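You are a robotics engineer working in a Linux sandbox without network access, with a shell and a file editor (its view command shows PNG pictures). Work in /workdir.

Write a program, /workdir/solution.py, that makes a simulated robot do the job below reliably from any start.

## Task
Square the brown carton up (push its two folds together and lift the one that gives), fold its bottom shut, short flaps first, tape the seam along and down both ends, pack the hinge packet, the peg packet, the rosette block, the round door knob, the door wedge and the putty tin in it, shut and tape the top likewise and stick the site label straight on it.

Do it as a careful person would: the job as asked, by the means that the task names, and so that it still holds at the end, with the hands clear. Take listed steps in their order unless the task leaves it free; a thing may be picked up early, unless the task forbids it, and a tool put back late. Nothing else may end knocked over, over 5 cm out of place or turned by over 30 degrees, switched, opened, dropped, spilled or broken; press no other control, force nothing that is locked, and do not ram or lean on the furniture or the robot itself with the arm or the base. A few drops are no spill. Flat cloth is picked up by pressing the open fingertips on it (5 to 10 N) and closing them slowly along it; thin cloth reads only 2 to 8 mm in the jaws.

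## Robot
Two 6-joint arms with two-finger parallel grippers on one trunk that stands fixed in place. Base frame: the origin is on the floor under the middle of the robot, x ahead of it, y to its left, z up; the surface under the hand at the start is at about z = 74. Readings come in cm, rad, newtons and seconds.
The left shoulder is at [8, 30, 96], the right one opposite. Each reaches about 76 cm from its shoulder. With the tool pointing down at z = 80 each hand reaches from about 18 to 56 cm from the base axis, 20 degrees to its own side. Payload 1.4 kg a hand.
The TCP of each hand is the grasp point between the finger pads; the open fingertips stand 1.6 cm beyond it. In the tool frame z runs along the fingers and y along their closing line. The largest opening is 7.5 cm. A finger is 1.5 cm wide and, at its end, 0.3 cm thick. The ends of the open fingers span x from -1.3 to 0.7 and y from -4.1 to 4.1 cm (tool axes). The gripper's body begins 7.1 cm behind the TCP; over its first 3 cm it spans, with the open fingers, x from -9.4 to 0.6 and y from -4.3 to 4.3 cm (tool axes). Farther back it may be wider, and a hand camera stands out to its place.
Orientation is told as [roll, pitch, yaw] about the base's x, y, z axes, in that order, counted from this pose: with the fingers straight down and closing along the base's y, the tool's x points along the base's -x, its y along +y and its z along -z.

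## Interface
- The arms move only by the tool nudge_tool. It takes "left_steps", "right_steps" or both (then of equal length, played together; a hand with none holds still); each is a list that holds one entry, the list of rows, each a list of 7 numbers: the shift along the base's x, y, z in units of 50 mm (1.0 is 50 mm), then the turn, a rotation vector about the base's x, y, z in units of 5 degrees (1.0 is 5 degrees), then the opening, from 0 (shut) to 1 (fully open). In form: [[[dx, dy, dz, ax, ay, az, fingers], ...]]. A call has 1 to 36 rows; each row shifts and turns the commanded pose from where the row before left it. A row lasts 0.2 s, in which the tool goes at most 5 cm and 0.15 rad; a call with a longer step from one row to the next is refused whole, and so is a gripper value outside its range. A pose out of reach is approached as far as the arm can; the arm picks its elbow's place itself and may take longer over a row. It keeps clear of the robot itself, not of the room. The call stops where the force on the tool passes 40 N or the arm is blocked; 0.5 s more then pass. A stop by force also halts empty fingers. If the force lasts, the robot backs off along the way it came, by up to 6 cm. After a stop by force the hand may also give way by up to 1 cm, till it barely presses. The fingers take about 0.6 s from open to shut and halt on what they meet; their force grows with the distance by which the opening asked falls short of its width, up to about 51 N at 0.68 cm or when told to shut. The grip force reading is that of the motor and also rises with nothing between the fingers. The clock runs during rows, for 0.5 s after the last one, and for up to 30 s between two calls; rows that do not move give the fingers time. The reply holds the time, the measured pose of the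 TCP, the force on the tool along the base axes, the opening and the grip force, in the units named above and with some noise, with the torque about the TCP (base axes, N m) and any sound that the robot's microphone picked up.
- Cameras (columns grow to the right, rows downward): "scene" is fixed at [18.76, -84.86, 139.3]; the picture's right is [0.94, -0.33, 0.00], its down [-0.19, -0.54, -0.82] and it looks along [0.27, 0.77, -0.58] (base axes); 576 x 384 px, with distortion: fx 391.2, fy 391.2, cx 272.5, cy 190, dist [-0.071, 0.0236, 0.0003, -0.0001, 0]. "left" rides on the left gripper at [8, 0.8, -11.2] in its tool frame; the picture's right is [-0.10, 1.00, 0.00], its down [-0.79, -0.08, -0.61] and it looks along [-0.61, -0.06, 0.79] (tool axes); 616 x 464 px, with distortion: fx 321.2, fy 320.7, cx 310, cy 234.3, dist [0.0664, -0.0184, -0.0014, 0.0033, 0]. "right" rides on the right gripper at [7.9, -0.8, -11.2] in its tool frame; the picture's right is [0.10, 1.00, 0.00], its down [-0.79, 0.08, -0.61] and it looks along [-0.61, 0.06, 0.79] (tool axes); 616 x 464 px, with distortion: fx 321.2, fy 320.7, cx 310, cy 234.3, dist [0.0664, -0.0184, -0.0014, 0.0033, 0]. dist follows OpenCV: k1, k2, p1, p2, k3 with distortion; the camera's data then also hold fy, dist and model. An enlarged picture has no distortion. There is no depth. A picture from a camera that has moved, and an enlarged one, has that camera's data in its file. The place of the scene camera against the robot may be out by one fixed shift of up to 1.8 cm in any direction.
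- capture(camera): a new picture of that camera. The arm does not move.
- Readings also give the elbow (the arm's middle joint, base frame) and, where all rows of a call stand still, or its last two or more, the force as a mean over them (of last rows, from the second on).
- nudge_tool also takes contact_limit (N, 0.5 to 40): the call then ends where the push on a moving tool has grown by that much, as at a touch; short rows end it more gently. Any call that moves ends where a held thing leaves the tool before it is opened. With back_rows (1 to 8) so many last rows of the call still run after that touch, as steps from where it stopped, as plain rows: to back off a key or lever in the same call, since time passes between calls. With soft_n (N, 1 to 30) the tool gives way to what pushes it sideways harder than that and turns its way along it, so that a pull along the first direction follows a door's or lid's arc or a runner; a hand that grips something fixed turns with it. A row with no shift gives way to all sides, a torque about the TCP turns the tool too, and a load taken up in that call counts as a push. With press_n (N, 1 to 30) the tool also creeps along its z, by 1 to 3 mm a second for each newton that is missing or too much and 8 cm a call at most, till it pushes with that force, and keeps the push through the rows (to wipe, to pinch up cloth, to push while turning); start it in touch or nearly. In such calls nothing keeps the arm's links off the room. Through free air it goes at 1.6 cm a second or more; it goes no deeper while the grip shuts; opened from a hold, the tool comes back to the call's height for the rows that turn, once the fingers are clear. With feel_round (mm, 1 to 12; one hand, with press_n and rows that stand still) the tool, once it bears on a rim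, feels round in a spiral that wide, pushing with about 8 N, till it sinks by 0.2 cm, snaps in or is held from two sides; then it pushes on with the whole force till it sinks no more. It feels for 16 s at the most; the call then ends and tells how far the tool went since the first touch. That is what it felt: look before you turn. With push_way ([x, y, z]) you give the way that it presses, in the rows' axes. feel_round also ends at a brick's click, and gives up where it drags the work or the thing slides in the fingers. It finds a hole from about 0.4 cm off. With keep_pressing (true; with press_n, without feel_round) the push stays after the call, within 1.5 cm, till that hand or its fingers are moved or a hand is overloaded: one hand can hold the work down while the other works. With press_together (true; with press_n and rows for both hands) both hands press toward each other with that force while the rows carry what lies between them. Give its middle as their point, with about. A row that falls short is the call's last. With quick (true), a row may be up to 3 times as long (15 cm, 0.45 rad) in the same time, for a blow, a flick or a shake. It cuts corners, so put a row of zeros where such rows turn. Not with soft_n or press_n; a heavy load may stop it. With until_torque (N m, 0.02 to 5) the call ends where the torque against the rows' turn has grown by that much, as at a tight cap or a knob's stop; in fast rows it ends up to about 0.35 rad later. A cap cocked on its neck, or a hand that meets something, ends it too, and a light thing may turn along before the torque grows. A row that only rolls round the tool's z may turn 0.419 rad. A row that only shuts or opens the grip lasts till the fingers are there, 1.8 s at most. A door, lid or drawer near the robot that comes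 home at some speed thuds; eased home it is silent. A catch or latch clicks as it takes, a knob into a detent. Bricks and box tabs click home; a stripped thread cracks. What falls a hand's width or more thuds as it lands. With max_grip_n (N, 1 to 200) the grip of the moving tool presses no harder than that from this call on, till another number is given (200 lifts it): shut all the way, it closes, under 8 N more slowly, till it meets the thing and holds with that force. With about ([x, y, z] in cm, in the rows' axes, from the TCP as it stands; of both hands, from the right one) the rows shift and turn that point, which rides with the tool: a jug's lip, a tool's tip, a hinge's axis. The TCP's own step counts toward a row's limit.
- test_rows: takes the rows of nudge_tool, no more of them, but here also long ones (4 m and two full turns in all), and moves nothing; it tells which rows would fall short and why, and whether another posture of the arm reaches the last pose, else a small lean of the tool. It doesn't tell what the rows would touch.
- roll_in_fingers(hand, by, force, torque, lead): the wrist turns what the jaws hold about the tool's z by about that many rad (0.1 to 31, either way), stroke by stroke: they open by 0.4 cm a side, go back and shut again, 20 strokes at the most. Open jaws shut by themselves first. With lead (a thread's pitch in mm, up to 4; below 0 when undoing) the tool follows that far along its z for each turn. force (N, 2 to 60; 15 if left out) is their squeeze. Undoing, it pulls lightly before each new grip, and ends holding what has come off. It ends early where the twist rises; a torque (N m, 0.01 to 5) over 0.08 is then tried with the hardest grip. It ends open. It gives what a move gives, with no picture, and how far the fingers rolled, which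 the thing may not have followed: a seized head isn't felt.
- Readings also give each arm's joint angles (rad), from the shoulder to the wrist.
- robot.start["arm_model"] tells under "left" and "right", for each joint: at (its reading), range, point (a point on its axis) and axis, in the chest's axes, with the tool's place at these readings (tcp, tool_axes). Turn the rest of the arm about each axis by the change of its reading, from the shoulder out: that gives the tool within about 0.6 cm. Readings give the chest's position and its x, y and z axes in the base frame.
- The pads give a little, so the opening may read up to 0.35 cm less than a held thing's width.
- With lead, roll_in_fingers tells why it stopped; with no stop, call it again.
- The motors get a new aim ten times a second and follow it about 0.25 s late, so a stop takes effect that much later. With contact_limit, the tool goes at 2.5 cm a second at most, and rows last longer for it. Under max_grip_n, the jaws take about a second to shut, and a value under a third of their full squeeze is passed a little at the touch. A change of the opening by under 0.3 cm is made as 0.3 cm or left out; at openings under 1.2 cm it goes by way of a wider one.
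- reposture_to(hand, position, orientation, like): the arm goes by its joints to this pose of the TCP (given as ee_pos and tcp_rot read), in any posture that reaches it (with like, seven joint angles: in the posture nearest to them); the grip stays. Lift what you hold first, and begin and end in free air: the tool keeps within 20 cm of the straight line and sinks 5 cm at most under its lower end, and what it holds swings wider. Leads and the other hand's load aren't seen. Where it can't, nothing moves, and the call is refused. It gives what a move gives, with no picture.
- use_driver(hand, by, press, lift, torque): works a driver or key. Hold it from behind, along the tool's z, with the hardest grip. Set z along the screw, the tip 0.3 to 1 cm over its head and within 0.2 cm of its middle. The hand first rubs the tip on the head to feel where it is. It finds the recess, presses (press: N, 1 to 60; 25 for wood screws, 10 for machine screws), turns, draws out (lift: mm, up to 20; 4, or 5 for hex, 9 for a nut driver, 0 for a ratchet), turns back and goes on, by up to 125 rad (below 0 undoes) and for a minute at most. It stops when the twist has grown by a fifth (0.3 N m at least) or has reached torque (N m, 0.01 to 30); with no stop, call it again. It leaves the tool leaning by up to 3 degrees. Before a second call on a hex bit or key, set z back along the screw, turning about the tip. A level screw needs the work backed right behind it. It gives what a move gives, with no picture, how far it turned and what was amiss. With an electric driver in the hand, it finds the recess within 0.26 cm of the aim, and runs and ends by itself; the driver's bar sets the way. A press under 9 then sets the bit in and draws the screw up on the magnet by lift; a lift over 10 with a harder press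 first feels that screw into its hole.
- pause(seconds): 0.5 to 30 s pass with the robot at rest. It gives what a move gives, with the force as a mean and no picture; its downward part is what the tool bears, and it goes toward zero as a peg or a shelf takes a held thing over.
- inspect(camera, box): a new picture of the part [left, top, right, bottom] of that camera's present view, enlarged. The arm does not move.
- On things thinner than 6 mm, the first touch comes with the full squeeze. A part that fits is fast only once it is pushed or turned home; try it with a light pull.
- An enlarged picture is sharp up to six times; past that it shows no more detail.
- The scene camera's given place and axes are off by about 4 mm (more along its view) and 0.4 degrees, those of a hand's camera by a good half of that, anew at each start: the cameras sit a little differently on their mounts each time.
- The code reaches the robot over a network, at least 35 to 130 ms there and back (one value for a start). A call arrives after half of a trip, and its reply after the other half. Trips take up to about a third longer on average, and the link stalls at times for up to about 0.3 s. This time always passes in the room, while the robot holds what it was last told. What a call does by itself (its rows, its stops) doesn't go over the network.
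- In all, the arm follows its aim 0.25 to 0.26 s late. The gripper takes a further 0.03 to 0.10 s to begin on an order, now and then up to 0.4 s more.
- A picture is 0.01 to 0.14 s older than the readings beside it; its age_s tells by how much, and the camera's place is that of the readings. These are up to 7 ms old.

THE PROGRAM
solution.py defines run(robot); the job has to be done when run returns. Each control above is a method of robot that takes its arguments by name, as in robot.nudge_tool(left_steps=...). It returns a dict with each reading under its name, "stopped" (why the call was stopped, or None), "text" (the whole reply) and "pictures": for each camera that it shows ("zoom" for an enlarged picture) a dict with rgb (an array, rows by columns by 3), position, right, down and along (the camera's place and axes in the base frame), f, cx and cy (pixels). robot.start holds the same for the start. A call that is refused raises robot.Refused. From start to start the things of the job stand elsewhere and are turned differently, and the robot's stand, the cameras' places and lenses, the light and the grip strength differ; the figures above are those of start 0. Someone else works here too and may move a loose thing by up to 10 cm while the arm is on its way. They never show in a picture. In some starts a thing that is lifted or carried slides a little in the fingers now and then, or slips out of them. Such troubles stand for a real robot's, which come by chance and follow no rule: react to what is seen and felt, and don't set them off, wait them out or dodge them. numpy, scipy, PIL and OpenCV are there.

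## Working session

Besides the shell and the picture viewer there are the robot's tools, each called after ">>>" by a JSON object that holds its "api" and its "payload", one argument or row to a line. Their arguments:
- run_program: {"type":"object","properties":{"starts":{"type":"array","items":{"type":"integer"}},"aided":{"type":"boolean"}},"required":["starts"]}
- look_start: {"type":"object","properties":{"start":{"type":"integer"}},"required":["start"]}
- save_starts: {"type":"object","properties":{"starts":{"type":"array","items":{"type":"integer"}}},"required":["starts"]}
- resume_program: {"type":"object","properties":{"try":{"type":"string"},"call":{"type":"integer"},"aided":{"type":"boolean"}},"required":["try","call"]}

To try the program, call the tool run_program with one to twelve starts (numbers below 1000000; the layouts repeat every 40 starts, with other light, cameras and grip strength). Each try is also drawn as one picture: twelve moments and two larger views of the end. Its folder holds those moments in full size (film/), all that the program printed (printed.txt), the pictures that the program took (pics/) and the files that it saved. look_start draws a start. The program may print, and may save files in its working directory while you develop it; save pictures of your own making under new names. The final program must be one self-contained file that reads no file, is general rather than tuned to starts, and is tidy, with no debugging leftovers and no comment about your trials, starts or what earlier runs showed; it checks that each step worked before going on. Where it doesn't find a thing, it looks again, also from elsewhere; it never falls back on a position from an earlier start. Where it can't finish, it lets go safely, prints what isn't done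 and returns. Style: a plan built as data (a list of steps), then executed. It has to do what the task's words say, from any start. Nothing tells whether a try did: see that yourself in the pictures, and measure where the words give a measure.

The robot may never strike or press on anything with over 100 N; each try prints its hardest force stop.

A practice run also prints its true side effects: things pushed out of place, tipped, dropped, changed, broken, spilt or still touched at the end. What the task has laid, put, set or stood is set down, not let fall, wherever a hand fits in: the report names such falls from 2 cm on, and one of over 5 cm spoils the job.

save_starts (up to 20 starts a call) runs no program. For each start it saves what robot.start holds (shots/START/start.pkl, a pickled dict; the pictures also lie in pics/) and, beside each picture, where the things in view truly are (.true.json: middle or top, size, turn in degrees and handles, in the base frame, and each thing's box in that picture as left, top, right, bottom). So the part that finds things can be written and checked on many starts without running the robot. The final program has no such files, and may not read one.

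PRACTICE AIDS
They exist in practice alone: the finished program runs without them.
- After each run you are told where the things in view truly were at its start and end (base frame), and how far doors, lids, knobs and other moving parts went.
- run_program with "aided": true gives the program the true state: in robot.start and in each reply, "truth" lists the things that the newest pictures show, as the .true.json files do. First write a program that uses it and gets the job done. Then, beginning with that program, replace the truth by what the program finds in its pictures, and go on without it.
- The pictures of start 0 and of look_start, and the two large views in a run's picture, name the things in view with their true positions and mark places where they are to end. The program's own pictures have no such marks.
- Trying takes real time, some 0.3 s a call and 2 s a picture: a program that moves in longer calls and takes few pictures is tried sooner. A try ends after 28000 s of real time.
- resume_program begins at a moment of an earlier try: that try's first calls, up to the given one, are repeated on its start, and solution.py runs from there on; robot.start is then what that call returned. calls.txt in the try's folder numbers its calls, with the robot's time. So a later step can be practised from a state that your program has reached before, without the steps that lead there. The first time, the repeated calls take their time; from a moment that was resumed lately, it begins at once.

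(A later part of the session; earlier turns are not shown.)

View /workdir/runs/092_start9/film.png

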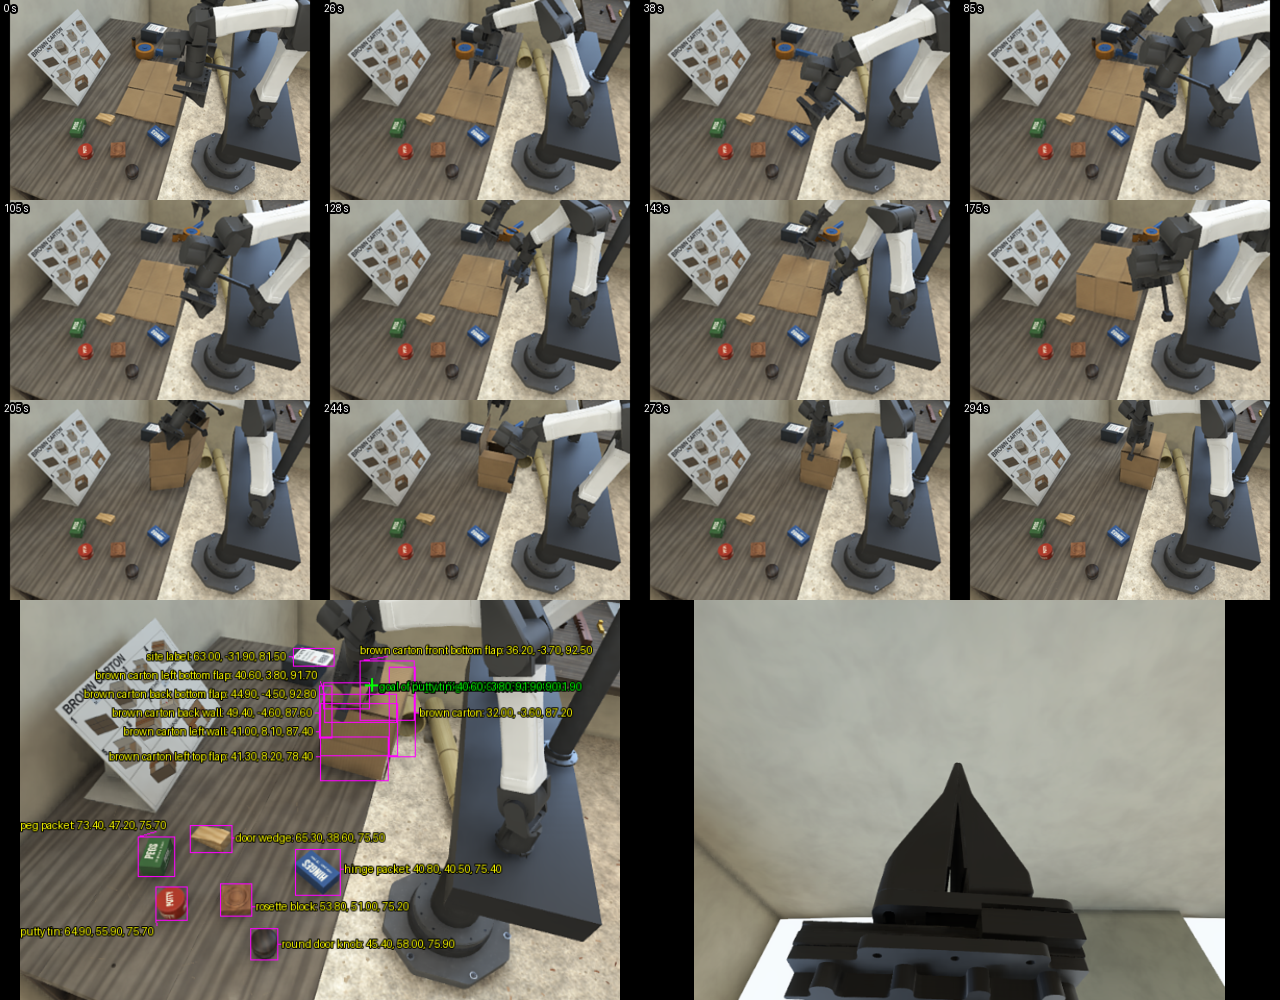

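```bash
cd /workdir && cat runs/092_start12/log.txt | cut -c1-260; echo; sed -n '/== 2 park/,/== 3/p' runs/091_start12/log.txt | cut -c1-200; sed -n 52,66p runs/092_start12/calls.txt; cat src/h_pack.py
```

```text
== 0 calibrate t=50.9 call=35 cpu=6
tf [-0.41 -0.09 -2.2 ] edges [ 25. -66.  58.]
   seen xy=[40.4 -2.5] yaw=16 skew=-88 up=[0 0 0 0] m=0.30[  0.53   0.95 570.57] | err [0. 0.] 0 sk 0 fl [0 0 0 0] lo [0 0 0 0]
   seen feeder [ 47.9 -50. ] -6 m=0.23[  0.45   0.85 230.96] | err [ 0.8 -0.7] -0
== 1 take_stock t=50.9 call=35 cpu=33
park 3.31 [ 29.96 -63.15  76.9 ] 26
   seen gun [ 48.5 -31.3] -0 m=0.21[ 0.46  0.82 62.17] | err [-0.1 -0.2] 2
   seen gun [ 49.5 -31.6] -1 m=0.15[ 0.48  0.71 45.26] | err [ 0.8 -0.5] 2
   <taken> t=93  centre err [-0.8  0.5 -0. ] rot [ 0. -0.  0.]
   <over> t=102  centre err [-0.6  0.2 -0.6] rot [-0.  0. -1.]
   <laid>  off [-0.1 -0.6  0. ] yaw -0.2 tilt 0
== 2 park_gun t=106.1 call=51 cpu=3
set by door wedge (0, 20, 1.3) 0 [45.88 48.6  75.5 ] 25
   seen door wedge [55.  20.3] -90 m=0.16[ 0.7   0.7  19.55] | err [0.4 0. ] 0
[low] t=118 l p=[55.5 21.8 76.3] dp=[0.5 0.1 0.1] dR=[-0. -1. -0.] P=[-0.4 -0.2 -0.6] op=7.5 q=[  8  62  60  55  70 -82] lag=[ 0  1  0 -1 -1 -1]
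   <shut> t=120 door   err [ 0.1 -0.1] dz 0.0 yaw -1 tilt 0 op 3.5
   !! t=124 heard: thud | stopped in row 5 (left hand): the held thing left the tool; the commanded pose is now the measured one || stopped in row 5 (left hand): the held thing left the tool; the commanded pose is now the measured one
   <down> t=133 door   err [  7.3 -27.4] dz 0.0 yaw -111 tilt 0 op 0.0
FAILED in 3 clear_work_place t=133 Trouble('the door wedge is not in the fingers')  | require:29 < require_hold:1841 < release:1868 < set_by:1893 < bring_nearer:1953 < clear_work_place:1961
[fail] t=133 l p=[44.9 48.1 76.6] dp=[0.4 0.1 0.3] dR=[ 1. -1.  0.] P=[ 0.  -0.1 -0. ] op=0.0 q=[-25  39 103  16  90   0] lag=[ 0  1  1 -1  0  1]
[fail] t=133 r p=[ 22.1 -69.6  83.4] dp=[ 0.2 -0.6  0.3] dR=[-2. -1.  0.] P=[ 0.4  0.2 -0.5] op=5.28 q=[ -73   41   82   60   61 -101] lag=[ 0 -1 -1  1  1 -1]

== 2 park_gun t=93.2 call=51 cpu=2
set by door wedge (0, 20, 1.3) 0 [45.88 48.6  75.5 ] 25
   seen door wedge [55.2 20.2] -92 m=0.17[ 0.6   0.72 19.57] | err [ 0.7 -0. ] -2
[low] t=102 l p=[55.2 21.8 76.3] dp=[0.  0.1 0. ] dR=[-0. -0. -0.] P=[-0.  -0.2 -0.1] op=7.5 q=[  8  62  59  57  70 -84] lag=[ 0  1  1 -1 -1  0]
   <shut> t=104 door   err [-0.3 -0.1] dz 0.0 yaw 0 tilt 0 op 3.49
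   <down> t=116 door   err [-0.3 -0.1] dz 0.1 yaw 1 tilt 3 op 3.49
   <set> t=119 door   err [-0.2 -0.2] dz 0.0 yaw 2 tilt 0 op 4.48
== 3 clear_work_place t=118.7 call=64 cpu=1
52 112.4 s nudge_tool
53 112.5 s capture
54 113.9 s nudge_tool
55 114.9 s nudge_tool
56 115.9 s nudge_tool
57 117.1 s nudge_tool
58 118.1 s nudge_tool
59 120.1 s nudge_tool
60 121.3 s nudge_tool
61 123.5 s nudge_tool
62 128.7 s nudge_tool
63 129.8 s nudge_tool
64 130.8 s nudge_tool
65 131.8 s nudge_tool
66 133.4 s nudge_tool


# ---------------------------------------------------------------- packing

# Where each thing goes, across and along the carton, and what it lies on. The short flaps must be able to dip in.
SLOTS = {'hinge packet': (-3.1, 0.8, None), 'peg packet': (3.1, 1.6, None),
         'rosette block': (-2.9, -7.5, None), 'door wedge': (3.3, -7.9, None),
         'round door knob': (3.1, -0.6, 'peg packet'), 'putty tin': (-3.1, -0.8, 'hinge packet')}
BOTTOM_LAYER = [name for name, slot in SLOTS.items() if not slot[2]]
AFTER = {'peg packet': ['door wedge'], 'round door knob': BOTTOM_LAYER, 'putty tin': BOTTOM_LAYER}


def holding(thing, grip, up=0.0, twist=0.0):
    """The tool pose for a grip (turn against the thing, lean, how far short of its middle) on a thing."""
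    yaw, lean, short = grip
    F = turn(Z, thing.yaw + yaw + twist)
    R = F @ rpy(0, -lean)
    pads = level(thing.centre, thing.foot + up + 0.5 + 1.0 * cos(lean) + 0.7 * sin(abs(lean))) - short * F @ X
    return pads - 0.6 * R[:, 2], R


def grips(thing):
    """All grips across a thing, those nearest to its middle first."""
    period, spare = min(TURNS[thing.name], 180) or 15, (thing.size[0] / 2 - 1.3) * bool(TURNS[thing.name])
    found = []
    for yaw in range(0, 360, period):
        heavy = 1.4 * cos(yaw) * (thing.name == 'door wedge')
        found += [(abs(short - heavy) + abs(lean - 20) / 15, (yaw, lean, short)) for lean in range(0, 51, 5)
                  for short in np.arange(-4, 5) * 0.65 if abs(short) <= spare and abs(short - heavy) < 2.7]
    return [grip for _, grip in sorted(found)]


def free_grip(bot, thing, grip, twist=0.0, spare=0.5):
    """Whether the open hand can come down on a thing, with room to spare."""
    blocks = blocks_of(bot, thing.name)
    poses = [holding(thing, grip, up, twist) for up in (0, 6)]
    return reach('left', poses) > spare / 8 and all(clearance(bot, 'left', pose, 7.5, blocks) > spare for pose in poses)


def way_in(box, name, grip):
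    """The poses by which the hand lowers a thing into its slot, leaning a little away from the nearer wall.

    A slot at the end wall is reached by sliding the thing up to it.
    """
    across, along, under = SLOTS[name]
    foot = TABLE + 2 * CARD + (ITEMS[under][2] if under else 0)
    slot = Thing(ITEMS[name], box.place + box.axes @ vec(across, along, 0), box.yaw - 90 - grip[0], foot, name)
    p, R = holding(slot, grip)
    rise, tilt, way = TABLE + 21 - foot, -9 if across > 0 else 6, []
    spare = max(0, 1.6 - along - LONG + slot.size[0] / 2)
    for up in (*line(rise, 2.8, 7), *[0.4] * bool(spare), 0):
        inward, tilted = (np.interp(up, [2, 9, rise], values) for values in ([0, across - 1.5, across - 1], [tilt, -10, -22]))
        way.append((p + box.axes @ vec(-inward, spare * bool(up), up), turn(box.axes[:, 1], tilted) @ R))
    return way, slot


def walls_of(box):
    u, v = line(0, 1, 24)[:, None, None], line(0, 1, 11)[:, None]
    return balls(np.vstack([(a + (b - a) * u + (d - a) * v).reshape(-1, 3) for a, b, _, d in box.panels()[:8]]), CARD / 2)


def packing_grips(box, thing):
    """The grips with which the hand fits into the open carton, down to the thing's slot."""
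    walls = walls_of(box)

    @cache
    def room_for(lean, short):
        way = way_in(box, thing.name, (0, lean, short))[0]
        hands = [body('left', joints('left', *pose)[0], thing.size[1] + 0.9) for pose in way]
        return min(20 * reach('left', way), *(gap(hand, walls) for hand in hands)) if hands[-1][36, 1] < box.place[1] + LONG else -9

    enough = min(0.45, max(room_for(*grip[1:]) for grip in grips(thing)) - 0.2)
    return [grip for grip in grips(thing) if room_for(*grip[1:]) > enough]


def require_hold(bot, name):
    require(abs(bot.left.opening - ITEMS[name][1] + 0.15) < 0.6, f'the {name} is not in the fingers')


def take(bot, name, grip, twist=0.0):
    """Grips a thing with the left hand and lifts it."""
    def plan():
        thing = bot.things[name]
        require(free_grip(bot, thing, grip, twist, 0.05), f'the {name} cannot be taken as it lies now')
        return dict(left=(*holding(thing, grip, 6, twist), 1)), thing

    _, thing = approach(bot, name, plan)
    bot.known['target'] = name
    bot.go('left', holding(thing, grip, 3, twist), settle=2)
    bot.go('left', holding(thing, grip, 0, twist), step=1, settle=1)
    show(bot, 'low', ['left'])
    bot.go('left', (None, None, 0), rest=4)
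    spy_item(bot, name, 'shut', thing)
    require_hold(bot, name)
    p, R = holding(thing, grip)
    ends = [(thing.centre + thing.axes @ X * end * (thing.size[0] - thing.size[1]) / 2 - p) @ R for end in (-1, 1)]
    bot.left.held = balls(ends, thing.size[1] / 2)
    del bot.things[name]
    bot.go('left', holding(thing, grip, 6, twist), step=2)
    require_hold(bot, name)


def release(bot, name):
    require_hold(bot, name)
    bot.left.held = np.zeros((0, 4))
    bot.go('left', (None, None, (ITEMS[name][1] + 0.9) / 7.5), rest=3)


def set_by(bot, name, grip, twist):
    """Moves a thing to the nearest place that is out of the way and from which it can be packed."""
    thing, (front, _, left) = bot.things[name], bot.known['edges']
    box = Carton(bot.known['work place'], 0, lower=[90] * 4)
    wanted, blocks = packing_grips(box, thing), blocks_of(bot, name) + [work_room(bot)]
    places = [Thing(thing.size, vec(6, 30, 0) + turn(Z, bearing) @ X * radius, bearing + angle - grip[0], name=name)
              for radius in range(24, 52, 2) for bearing in range(-10, 61, 5) for angle in (0, 30, -30)]
    places = [place for place in places if place.centre[0] > front + 5 and place.centre[1] < left - 7]
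    places.sort(key=lambda place: norm(place.centre - thing.centre) - 10 * min(7.5, room(balls([place.centre], 0), blocks)))
    for place in places:
        if free_grip(bot, place, grip, spare=1.0) and any(free_grip(bot, place, later, spare=1.1) for later in wanted[:12]):
            break
    else:
        raise Trouble(f'there is no room to set the {name} by')
    note('set by', name, grip, twist, place.centre, place.yaw)
    take(bot, name, grip, twist)
    travel(bot, left=(*holding(place, grip, 6), 0))
    bot.go('left', holding(place, grip, 2), settle=2)
    bot.go('left', holding(place, grip, 0.1), step=0.6, rest=1)
    spy_item(bot, name, 'down', place)
    release(bot, name)
    bot.things[name] = place
    bot.go('left', holding(place, grip, 6))
    spy_item(bot, name, 'set', place)


def work_room(bot):
    return Thing((34, 40, 20), bot.known['work place'])


def put_in(bot, name, grip):
    """Takes a thing and sets it down in its slot."""
    def plan():
        way = way_in(bot.things['carton'], name, grip)[0]
        return dict(left=(*way[0], 0), right=(*bot.right.aim, 1)), way

    note('put in', name, grip)
    take(bot, name, grip)
    _, way = approach(bot, 'carton', plan)
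    require_hold(bot, name)
    bot.go('left', *way[:7], step=2, settle=2)
    spy_item(bot, name, 'above', way_in(bot.things['carton'], name, grip)[1])
    bot.go('left', *way[7:], step=0.6, rest=1)
    spy_item(bot, name, 'down', way_in(bot.things['carton'], name, grip)[1]); show(bot, 'down', ['left'])
    release(bot, name)
    bot.go('left', (way[-1][0] + 2.5 * Z,), *way[5::-1], step=2)
    spy_item(bot, name, 'in', way_in(bot.things['carton'], name, grip)[1]); spy(bot, 'in')


def any_grip(bot, thing):
    """A grip and a twist against it with which the thing can be taken at all, if there is one."""
    return next(((grip, twist) for twist in (0, 15, -15, 25, -25) for grip in grips(thing) if free_grip(bot, thing, grip, twist)), None)


def drag(bot, name):
    """Draws a thing that is too far off for a grip toward the arm, with two fingertips pressed on its top."""
    def plan():
        thing, blocks = bot.things[name], blocks_of(bot, name)
        bearing = heading(thing.centre - vec(6, 30, 0))
        top = thing.centre + 0.6 * turn(Z, bearing) @ X - 1.4 * thing.axes[:, 0] * (name == 'door wedge')
        top[2] = TABLE + min(thing.size[2], 2.2) + 0.8 * (thing.size[2] > 3)
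        R = first_in_reach('left', [rpy(0, -lean, bearing) for lean in range(20, 75, 5)], lambda R: [(tip(top + up * Z, R), R) for up in (0, 5)])
        shift = max((-10 * turn(Z, bearing + aside) @ X for aside in (0, 20, -20, 40, -40, 60, -60)),
                    key=lambda shift: min(6.5, room(balls(thing.centre + line(0.3 * shift, shift, 6), 0), blocks)))
        return dict(left=(tip(top + 5 * Z, R), R, 1)), tip(top, R), shift

    _, p, shift = approach(bot, name, plan)
    bot.known['target'] = name
    bot.go('left', (p + 2 * Z, None, 0.25), settle=1)
    bot.go('left', (p,), (p, None, None, -4 * Z), (p + shift,), step=0.8, rest=1)
    bot.go('left', (None, None, None, NONE), (p + shift + 5 * Z,), step=1.5)
    bot.things[name] = bot.things[name].varied([*shift[:2], 0])
    find(bot, name, hands=['left'])


def bring_nearer(bot, things):
    """Makes one of the things easier to take: sets it by, or drags the nearest one where none can be gripped."""
    for thing in things:
        grip = any_grip(bot, thing)
        if grip:
            return set_by(bot, thing.name, *grip)
    drag(bot, things[0].name)


def clear_work_place(bot):
    """Sets by what lies where the carton is to be made up."""
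    for name in [*ITEMS] * 2:
        if work_room(bot).distance(bot.things[name].centre) < 0:
            bring_nearer(bot, [bot.things[name]])


def pack_one(bot):
    """Packs the nearest thing whose turn it is. Where none can be taken as it lies, one is first brought nearer."""
    for _ in range(8):
        waiting = [bot.things[name] for name in ITEMS if name in bot.things]
        due = [thing for thing in waiting if not any(name in bot.things for name in AFTER.get(thing.name, ()))]
        due.sort(key=lambda thing: norm(thing.centre - vec(6, 30, TABLE)))
        for thing in due:
            for grip in packing_grips(bot.things['carton'], thing):
                if free_grip(bot, thing, grip):
                    return put_in(bot, thing.name, grip)
        bring_nearer(bot, due)
    raise Trouble('the things cannot be brought within reach')
```

```bash
cd /workdir && python3 -c "
from PIL import Image
import glob
a=[Image.open(f).convert('RGB') for f in [sorted(glob.glob('runs/092_start3/pics/*scene.png'))[-1], sorted(glob.glob('runs/092_start9/pics/*scene.png'))[-1],sorted(glob.glob('runs/092_start3/film/*.png'))[-2],sorted(glob.glob('runs/092_start3/film/*.png'))[-1]]]
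m=Image.new('RGB',(1280,800))
for i,x in enumerate(a): m.paste(x,(640*(i%2),400*(i//2)))
m.save('tmp/m.png')"; ls runs/092_start3/film; grep -h "^tf\|^park" runs/092_start[39]/log.txt; cat runs/092_start3/printed.txt runs/092_start9/printed.txt
```

```text
00_0s.png
01_26s.png
02_51s.png
03_91s.png
04_107s.png
05_127s.png
06_165s.png
07_193s.png
08_229s.png
09_274s.png
10_328s.png
11_363s.png
tf [ 0.13 -0.64  1.76] edges [ 26. -58.  66.]
park 4.64 [ 49.69 -52.89  76.9 ] 34
tf [-1.42 -0.01 -0.15] edges [ 32. -50.  75.]
park 5.0 [ 39.27 -43.01  76.9 ] 68
```

View /workdir/tmp/m.png

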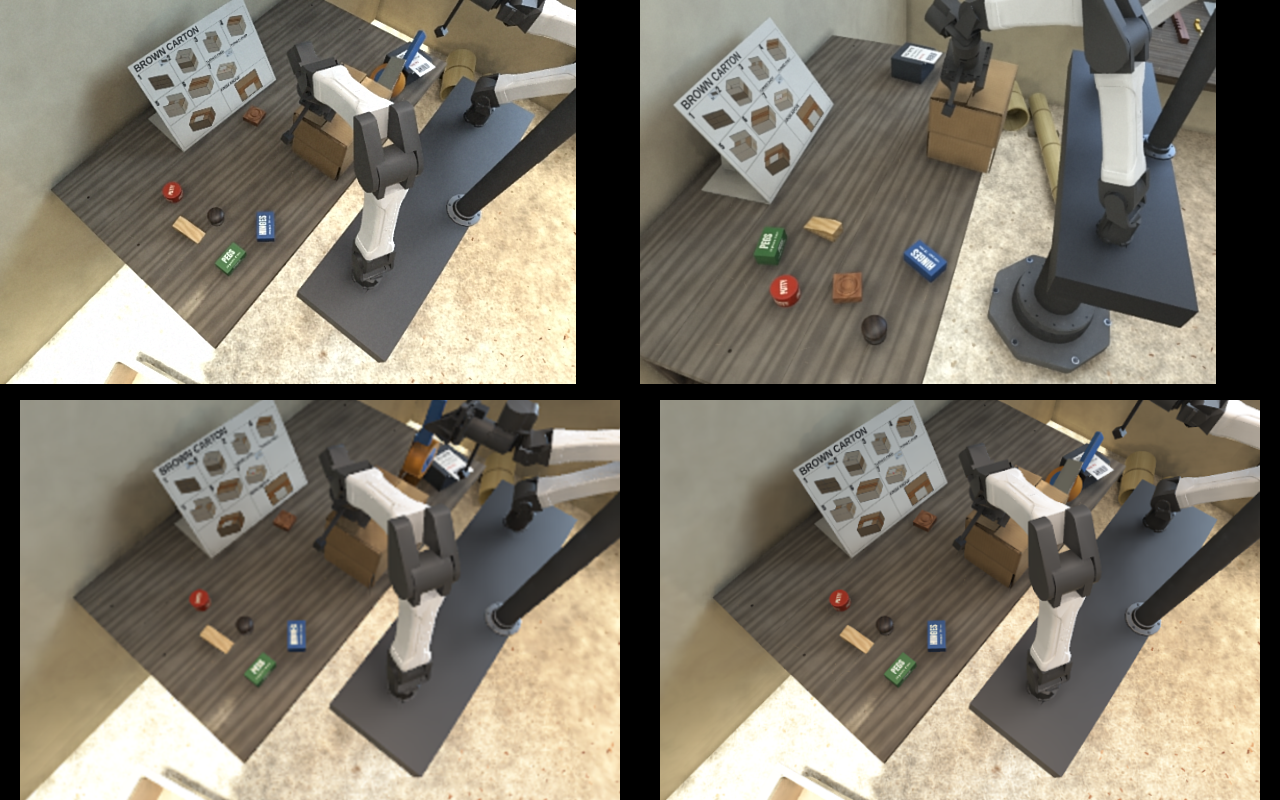

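```bash
cd /workdir && for s in 0 3 4 7 14; do grep -A2 "^   sight" runs/092_start$s/log.txt | grep -v "^--" | sed 's/.*roller/r/; s/ P \[.*//' | tr '\n' ' ' | sed 's/   sight/\n/g'; done; echo; sed -n '/== 4 bring/,$p' runs/092_start5/log.txt | cut -c1-200;  sed -n '/== 8 fold_short/,/== 10/p' runs/092_start4/log.txt | cut -c1-200; for s in 0 3 4 7 9 14; do sed -n '/== 4 bring/,/== 6/p' runs/092_start$s/log.txt | grep -v "seen\|==\|<90\|<139\|<at" | cut -c1-110 | sed 's/ up=.*\] / /; s/ op .*//' | tr -s ' ' | tr '\n' ' '; echo; done
```

```text
 0.79 0.6 1.3 -0.23 0.3 r [ -0.5 -15.8   2.8] [  0.26 -15.6    2.61] 
 0.81 0.46 1.0 0.0 -0.1 r [ -0.3 -16.    2.5] [  0.27 -15.6    2.59] 
 0.8 0.05 -2.2 0.0 0.1 r [ -0.4 -16.1   2.7] [  0.27 -15.66   2.81] 
 0.8 0.0 0.7 0.0 -0.1 r [ -0.2 -15.9   4.2] [  0.45 -15.5    4.28] 
 0.71 0.59 1.3 -0.83 -0.6 r [  0.  -16.5   2.9] [  0.07 -15.42   2.48] 
 0.66 0.18 1.2 0.0 0.5 r [ -0.8 -16.4   1.7] [  0.31 -15.64   2.75] 
 0.67 0.23 0.0 0.0 0.1 r [ -0.3 -16.4   1.6] [  0.22 -15.68   2.69] 
 0.75 0.0 -1.2 0.0 0.1 r [  0.4 -15.7   3.5] [  0.15 -15.39   2.67] 
 0.75 0.0 0.5 -0.0 -0.1 r [  0.2 -16.    3.5] [  0.23 -15.42   2.69] 
 0.77 0.0 1.8 -0.0 0.0 r [  0.1 -15.9   3.6] [  0.32 -15.57   2.77] 
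 0.74 0.0 -1.2 0.0 0.0 r [ -0.2 -16.2   4.3] [  0.25 -15.51   3.71] 
 0.77 0.02 1.4 -0.0 -0.1 r [ -1.  -15.9   4.3] [  0.15 -15.34   3.48] 
 0.79 0.04 0.9 -0.0 -0.1 r [ -0.7 -16.4   3.9] [  0.42 -15.48   3.13] 
 0.79 0.02 0.9 -0.0 0.0 r [ -0.8 -16.5   3.4] [  0.45 -15.66   2.88] 
 0.8 0.0 -1.2 0.0 0.1 r [ -0.9 -16.2   4.8] [  0.47 -15.22   4.28] 
 0.73 0.97 1.4 -0.64 -0.4 r [ -0.  -15.5   3.6] [  0.01 -15.36   3.24] 
 0.72 0.8 1.3 -0.03 -0.1 r [ -0.5 -15.9   2.8] [  0.18 -15.73   2.94] 
 0.76 0.79 1.3 0.07 0.1 r [ -0.5 -15.7   2.4] [  0.1  -15.51   2.75] 
 0.73 0.76 1.3 0.07 0.0 r [ -0.3 -15.9   3.6] [  0.31 -15.64   3.87] 
== 4 bring_carton t=130.9 call=66 cpu=4
   seen xy=[48.9  9.1] yaw=5 skew=-88 up=[0 0 0 0] m=0.32[  0.56   0.98 142.44] | err [ 0.3 -0.3] -0 sk 0 fl [0 0 0 0] lo [0 0 0 0]
low -0.32 15.36
ledge -0.4 0.78
pressed 0.29
at fold [0.26 0.48 0.07]
   <40> t=156 xy=[48.8 11.5] yaw=6 skew=-58 up=[0 0 0 0] lo=[0 0 0 0] op 0.0 5.02
   <90> t=160 xy=[48.1 18.6] yaw=6 skew=-1 up=[0 0 0 0] lo=[0 0 0 0] op 0.0 4.99
   <139> t=163 xy=[47.4 24.8] yaw=6 skew=45 up=[0 0 0 0] lo=[0 0 0 0] op 0.0 4.99
FAILED in 5 square_up t=169 Trouble('no free way for the left hand')  | require:29 < route:772 < travel:791 < watch:1114 < find:1122 < square_up:1293
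[fail] t=169 l p=[32.8 14.3 79.1] dp=[ 0.4 -0.4  0.3] dR=[-1. -1. -0.] P=[-3.  -0.4  3.2] op=0.0 q=[ 49  19 141  -2 116 -41] lag=[ 1 -1  1  2  1  1]
[fail] t=169 r p=[48.1 -0.9 96.9] dp=[0.8 0.5 0. ] dR=[ 1. -2. -0.] P=[-0.7 -0.2 -0.2] op=4.99 q=[26 35 68 46 70 31] lag=[ 0 -1 -1  2 -1 -1]
== 8 fold_short_flaps t=289.8 call=147 cpu=4
   <pinch> t=300 xy=[37.8 -0.8] yaw=4 skew=-2 up=[96 97  0  0] lo=[0 0 0 0] op 0.26 0.26
   <48> t=303 xy=[38.1 -5.6] yaw=-1 skew=-2 up=[95 96 46 46] lo=[0 0 0 0] op 0.26 0.26
   <near> t=304 xy=[38.2 -5.7] yaw=-1 skew=-1 up=[95 96 58 47] lo=[0 0 0 0] op 0.26 0.26
   <trap> t=306 xy=[38.1 -5.7] yaw=-1 skew=-2 up=[95 96 59 56] lo=[0 0 0 0] op 0.26 0.31
   <out> t=308 xy=[38.  -5.7] yaw=-1 skew=-2 up=[95 96 60 56] lo=[0 0 0 0] op 0.94 0.34
   <straddle> t=313 xy=[37.9 -5.6] yaw=-1 skew=-1 up=[95 96 73 64] lo=[0 0 0 0] op 5.66 0.26
   <right out> t=316 xy=[37.4 -6.1] yaw=-1 skew=-2 up=[95 96 79 60] lo=[0 0 0 0] op 5.66 0.79
   seen xy=[38.2 -6. ] yaw=-4 skew=-3 up=[90 90 91 91] m=0.01[ 0.21  0.91 73.39] | err [ 0.2 -0.4] 1 sk -0 fl [-5 -6 82 17] lo [0 0 0 0] DZ=0.1 TILT=4
== 9 fold_long_flaps t=321.3 call=162 cpu=2
   seen gun [ 28.7 -59.2] 18 m=0.20[ 0.45  0.8  63.54] | err [-0.1 -0. ] 2
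   seen gun [ 28.9 -59.2] 15 m=-0.12[ 0.12  0.7  39.79] | err [ 0. -0.] -1
   seen gun [ 29.  -58.9] 19 m=0.17[ 0.45  0.75 64.24] | err [0.1 0.2] 3
   <taken> t=346  centre err [-0.3 -0.1 -0. ] rot [ 0. -0. -1.]
== 10 take_gun t=347.6 call=176 cpu=3
low -0.39 11.19 ledge -0.34 1.19 pressed 1.03 ledge -0.34 0.49 pressed 0.26 at fold [0.42 0.54 0.08]  <40> t=148 xy=[45.4 -1.7] yaw=2 skew=-55 grip left 40 0.2  <pinch> t=183 xy=[43.9 3. ] yaw=2 skew=-16 DZ=3.6 TILT=17  <hang> t=187 xy=[39. 0.3] yaw=0 skew=-16 DZ=6.2 TILT=86  <down> t=190 xy=[38.6 0.2] yaw=0 skew=-17 DZ=5.1 TILT=90  !! t=192 left hand out of reach, approached as far as the arm can: row 1 (row 1: the arm can't take that po 
low -0.58 15.59 ledge -0.33 0.69 pressed 0.23 at fold [0.88 0.41 0.36]  <40> t=147 xy=[45.5 5.2] yaw=-6 skew=-55 grip right 50 0.2  <pinch> t=178 xy=[44.8 8.8] yaw=-10 skew=-18 DZ=4.2 TILT=19  <hang> t=182 xy=[39.5 -0.4] yaw=-0 skew=-19 DZ=6.6 TILT=88  <down> t=184 xy=[39.3 -0.4] yaw=0 skew=18 DZ=5.7 TILT=89 
low -0.75 11.27 ledge -0.26 0.65 pressed 0.28 at fold [0.35 0.67 0.1 ]  <40> t=195 xy=[45. 4.1] yaw=4 skew=-54 grip right 50 0.2  <pinch> t=229 xy=[43.5 7.4] yaw=-1 skew=-18 DZ=4.3 TILT=20  <hang> t=234 xy=[39.1 -1.4] yaw=-1 skew=-18 DZ=6.6 TILT=88  <down> t=236 xy=[38.8 -1.3] yaw=0 skew=16 DZ=5.8 TILT=89 
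low -0.54 15.44 ledge -0.43 0.55 pressed 0.12 at fold [0.46 0.55 0.45]  <40> t=184 xy=[45.4 12.7] yaw=6 skew=-56 grip right 50 0.2  <pinch> t=216 xy=[44.3 16.5] yaw=1 skew=-18 DZ=3.6 TILT=17  <hang> t=220 xy=[39.8 0.1] yaw=-1 skew=-24 DZ=6.5 TILT=88  <down> t=222 xy=[39.4 0.4] yaw=0 skew=21 DZ=5.4 TILT=90 
low -0.09 16.43 ledge -0.18 0.73 pressed 0.24 at fold [0.45 0.42 0.38]  <40> t=147 xy=[49.2 10.4] yaw=4 skew=-57 grip right 50 0.2  <pinch> t=178 xy=[48.3 15.5] yaw=-1 skew=-17 DZ=3.2 TILT=16  <hang> t=183 xy=[41.6 -0.2] yaw=-1 skew=-20 DZ=6.2 TILT=88  <down> t=185 xy=[41.3 0.1] yaw=0 skew=-16 DZ=5.1 TILT=90 
low -0.69 14.94 ledge -0.53 0.86 pressed 0.21 at fold [0.21 0.74 0.1 ]  <40> t=154 xy=[54.1 2.5] yaw=7 skew=-57 grip left 50 0.2  <pinch> t=183 xy=[52. 7.5] yaw=7 skew=-15 DZ=3.9 TILT=18  <hang> t=187 xy=[38.7 0.4] yaw=1 skew=-15 DZ=5.9 TILT=87  <down> t=190 xy=[38.5 0.2] yaw=-0 skew=-19 DZ=5.2 TILT=90 
```

```bash
cd /workdir && for s in 0 3 7 9 14; do grep "^tf" runs/092_start$s/log.txt | sed 's/.*edges//' | tr '\n' ' '; sed -n '/== 8 fold_short/,/== 9/p' runs/092_start$s/log.txt | grep "<pinch\|<48\|<out\|<straddle\|<right\|seen" | sed 's/ t=[0-9]*//; s/ skew=[-0-9]*//; s/ lo=.*//; s/ | .*//; s/up=\[[0-9]* [0-9]*/[/' | tr -s ' ' | tr '\n' ' '; echo; done; sed -n 50,140p src/d_fit.py; sed -n 40,62p dev/dry.py
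```

```text
 [ 22. -69.  56.]  <pinch> xy=[38.2 -0.3] yaw=2 [ 0 1]  <48> xy=[38.3 -5.4] yaw=-1 [ 46 47]  <out> xy=[38.1 -5.5] yaw=-1 [ 60 56]  <straddle> xy=[37.8 -5.3] yaw=-1 [ 74 64]  <right out> xy=[37.4 -6. ] yaw=-1 [ 79 64]  seen xy=[37.4 -7.1] yaw=-2 [ 91 91] m=0.17[ 0.36 0.92 71.95] 
 [ 26. -58.  66.]  <pinch> xy=[38. -0.7] yaw=1 [ 0 1]  <48> xy=[38.6 -4.6] yaw=-0 [ 46 47]  <out> xy=[37.2 -3.3] yaw=3 [ 67 62]  <straddle> xy=[37.1 -3.3] yaw=4 [ 76 65]  <right out> xy=[37.3 -3.8] yaw=3 [ 79 69]  seen xy=[37.1 -4.5] yaw=2 [ 88 91] m=0.20[ 0.4 0.86 72.46] 
 [ 19. -50.  73.]  <pinch> xy=[38.1 -1.2] yaw=2 [ 0 1]  <48> xy=[38.8 -3.4] yaw=-1 [ 45 47]  <out> xy=[38.6 -3.4] yaw=-1 [ 60 56]  <straddle> xy=[38.5 -3.4] yaw=-1 [ 73 65]  <right out> xy=[38.1 -3.5] yaw=-1 [ 80 68]  seen xy=[37.1 -4.1] yaw=-1 [ 91 91] m=0.12[ 0.32 0.84 63.77] 
 [ 32. -50.  75.]  <pinch> xy=[40.2 -1.2] yaw=1 [ 2 -2]  <48> xy=[40. -4.3] yaw=-2 [ 49 44]  <out> xy=[39.7 -3.8] yaw=-0 [ 66 61]  <straddle> xy=[39.5 -3.7] yaw=-0 [ 73 63]  <right out> xy=[38.9 -4.3] yaw=-1 [ 77 65]  seen xy=[38.5 -4.8] yaw=-2 [ 89 91] m=0.25[ 0.43 0.92 63.33] 
 [ 24. -64.  60.]  <pinch> xy=[38.3 0.1] yaw=1 [ 0 0]  <48> xy=[38.7 -5.1] yaw=-1 [ 44 47]  <out> xy=[38.4 -5.1] yaw=-1 [ 58 54]  <straddle> xy=[38.4 -5. ] yaw=-1 [ 73 65]  <right out> xy=[38.1 -5.2] yaw=0 [ 79 68]  seen xy=[38.1 -5.5] yaw=-1 [ 91 91] m=0.21[ 0.4 0.94 71.98] 
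        faces, edges, paints = thing.shape()
        self.step = np.clip(norm(edges[:, 1] - edges[:, 0]).sum() / 300, 0.8, 2.0)
        counts = np.ceil(norm(edges[:, 1] - edges[:, 0]) / self.step).astype(int)
        self.edge = np.repeat(np.arange(len(edges)), counts)
        self.share = np.concatenate([(np.arange(n) + 0.5) / n for n in counts])[:, None]
        shares = (0.12, 0.5, 0.88) if len(faces) < 25 else (0.25, 0.75)
        self.blend = np.array([((1 - u) * (1 - v), u * (1 - v), u * v, (1 - u) * v) for u in shares for v in shares])
        self.paints = np.repeat(paints, len(self.blend))
        self.length = (norm(edges[:, 1] - edges[:, 0]) / np.maximum(counts, 1))[self.edge]

    def points(self, thing):
        """The middles of the strokes, a point a little along each, and the spots."""
        faces, edges, _ = thing.shape()
        a, b = edges[self.edge].transpose(1, 0, 2)
        middles = a + (b - a) * self.share
        return np.vstack([middles, middles + (b - a) * 0.02, (self.blend @ faces).reshape(-1, 3)])

    def weights(self, thing, view, others):
        """How much each stroke and spot counts in a picture, and which strokes lie on the thing's outline."""
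        faces, n = thing.shape()[0], len(self.edge)
        points = self.points(thing)
        rays = points - view.eye
        shown = first_hit(view.eye, points, np.vstack([faces, *others])) > 1 - 0.1 / norm(rays)
        shown &= view.sample(view.free, points[None])[0] > 0
        across = np.cross(points[n:2 * n] - points[:n], rays[:n])
        seen = norm(across) / (norm(points[n:2 * n] - points[:n]) * norm(rays[:n]) + 1e-9)
        across *= 0.5 / (norm(across)[:, None] + 1e-9)
        outline = np.any([np.isinf(first_hit(view.eye, points[:n] + s * across, faces)) for s in (1, -1)], 0)
        normals = np.repeat(np.cross(faces[:, 2] - faces[:, 0], faces[:, 3] - faces[:, 1]), len(self.blend), 0)
        area = np.abs((normals * rays[2 * n:]).sum(-1)) / norm(rays[2 * n:])
        return shown[:n] * seen * self.length * np.where(outline, 1, 0.6), shown[2 * n:] * area * self.paints.astype(bool), outline

    def test(self, view, points, blur, strokes, spots):
        """For many placings of the points: how well each chosen stroke meets an edge and each spot its paint."""
        n, width = len(self.edge), max(0.9, blur * view.lens[0, 0] / norm(points[0].mean(0) - view.eye))
        pixels = np.nan_to_num(view.project(points[:, np.r_[strokes, strokes + n, spots + 2 * n]]), nan=-99).astype(np.float32)
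        at, along, spot = np.split(pixels, [len(strokes), 2 * len(strokes)], 1)
        way = (along - at).view(np.complex64)[..., 0] ** 2
        field = view.blurred('edges', width, at) * 2.5 * width
        met = np.clip((field[..., 0] * way.real + field[..., 1] * way.imag) / (np.abs(way) + 1e-12), -0.3, 1)
        suited = np.zeros(spot.shape[:2])
        for paint in set(self.paints[spots]):
            suited[:, self.paints[spots] == paint] = view.blurred(paint, width, spot[:, self.paints[spots] == paint])
        return met, suited


class Merit(float):
    def __new__(cls, edges, paint, length):
        merit = float.__new__(cls, min(edges - 0.22, (paint - 0.45) / 2, (length - 8) / 40) + 0.1 * (edges + paint - 1))
        merit.parts = np.round([edges, paint, length], 2)
        return merit


def fit(thing, views, spread, others=(), paint=1.0):
    """Shifts, turns and bends a thing, by about the given spreads, till it best suits the pictures.

    Returns it with its merit, which is above 0 where enough of its outline shows as edges and of its faces in their paint.
    """
    probe, chance, spread = Probe(thing), np.random.default_rng(1), np.r_[spread, np.zeros(8 - len(spread))]
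    free, others = np.flatnonzero(spread), [other.shape()[0] for other in others]
    crowd = chance.normal(size=(2000, 8)) * spread * chance.choice([0.2, 0.5, 1], (2000, 1))
    best = crowd[0] = np.zeros(8)
    for blur in np.geomspace(np.clip(spread[0] / 3, 0.6, 1.6), 0.1, 13):
        now, change = thing.varied(best), crowd - best
        base = probe.points(now)
        terms, ways, unit_ = [np.ones(len(crowd))], [base], np.zeros(8)
        for k in free:
            if k < 2:
                terms, ways, unit_[k] = terms + [change[:, k]], ways + [0 * base + np.eye(3)[k]], 1
            else:
                half, whole = (probe.points(now.varied(np.eye(8)[k] * angle)) - base for angle in (20, 40))
                sine, bow = np.tensordot(np.linalg.inv([[sin(a), 1 - cos(a)] for a in (20, 40)]), [half, whole], 1)
                terms, ways = terms + [sin(change[:, k]), 1 - cos(change[:, k])], ways + [sine, bow]
                unit_[k] = 90 / max(norm(sine).max(), 2.0)
        points = np.tensordot(np.float32(terms).T, np.float32(ways), 1)
        edges, faces, totals = np.zeros((len(crowd), 2)), np.zeros(len(crowd)), np.full(3, 1e-6)
        for view in views:
            on_edges, on_faces, outline = probe.weights(now, view, others)
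            strokes, spots = np.flatnonzero(on_edges), np.flatnonzero(on_faces * paint)
            if len(strokes):
                met, suited = probe.test(view, points, blur, strokes, spots)
                weights = np.column_stack([on_edges, on_edges * outline])[strokes]
                edges, faces, totals = edges + met @ weights, faces + suited @ on_faces[spots], totals + [*weights.sum(0), on_faces.sum()]
        score = edges[:, 0] / totals[0] + paint * faces / totals[2] - 0.004 * ((crowd[:, free] / spread[free]) ** 2).sum(1)
        order = np.argsort(-score)
        best, merit = crowd[order[0]], Merit(edges[order[0], 1] / totals[1], (1 + faces[order[0]] / totals[2]) / 2, totals[1])
        steps = chance.normal(size=(300, 8)) * (chance.random((300, 8)) < 0.55) * unit_ * blur * chance.choice([0.3, 0.8, 2], (300, 1))
        steps[:, 4:] += chance.normal(size=(300, 4)) * spread[4:] * (chance.random((300, 4)) < 0.08)
        crowd = np.vstack([crowd[order[:10]], crowd[order[np.int32(chance.exponential(40 * blur, 300)) % 300]] + steps])
    return thing.varied(best), merit
_n=note
def note(*a):
    pass
def calibrate(b): to_posture(b,REST)
def require(c,m):
    if not c and any(w in m for w in ('free way','no room','reach','drag')): print('  ',K,'REQ',m,sys._getframe(1).f_lineno,sys._getframe(3).f_code.co_name,sys._getframe(3).f_lineno)
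def refit(b,*a): b.known['last views']=[]; return True
def sight_roller(b): pass
def sight_label(b,e,s): return e,b.things['carton']
def taped(*a): return 1
def roller_at(b):
    box,(p,R)=b.things['carton'],b.right.aim; r=(p+R@b.right.point-box.centre)@box.axes-(WALL+CARD)*Z; b.heard='rip'
    return r+3*Y*(0<r[2]<2 and r[1]<-13)
def take_stock(bot):
    T=bot.robot.truth; c=T['brown carton']
    bot.things['carton']=Carton(vec(*c['centre'])+8.5*turn(Z,c['yaw'])@X,c['yaw']+90,-90,-88)
    for n in SIZES:
        t=true_thing(T,n)
        if t: bot.things[n]=t
    e=[25,36,35,23,23.5,24,28.5,18,31,35,25,29,21,24,23.5,24,29,21,21,23][K]; r={5:-51,2:-53,7:-50,9:-50}.get(K,-58)
    bot.known['edges']=(e,r,r+124); bot.known['work place']=vec(np.clip(e+9,39,45),0,TABLE)
DevBot.look=lambda *a,**k:None
Arm.pose=lambda s:getattr(s,'aim',None) or chain(s.hand,s.angles())[:2]
```

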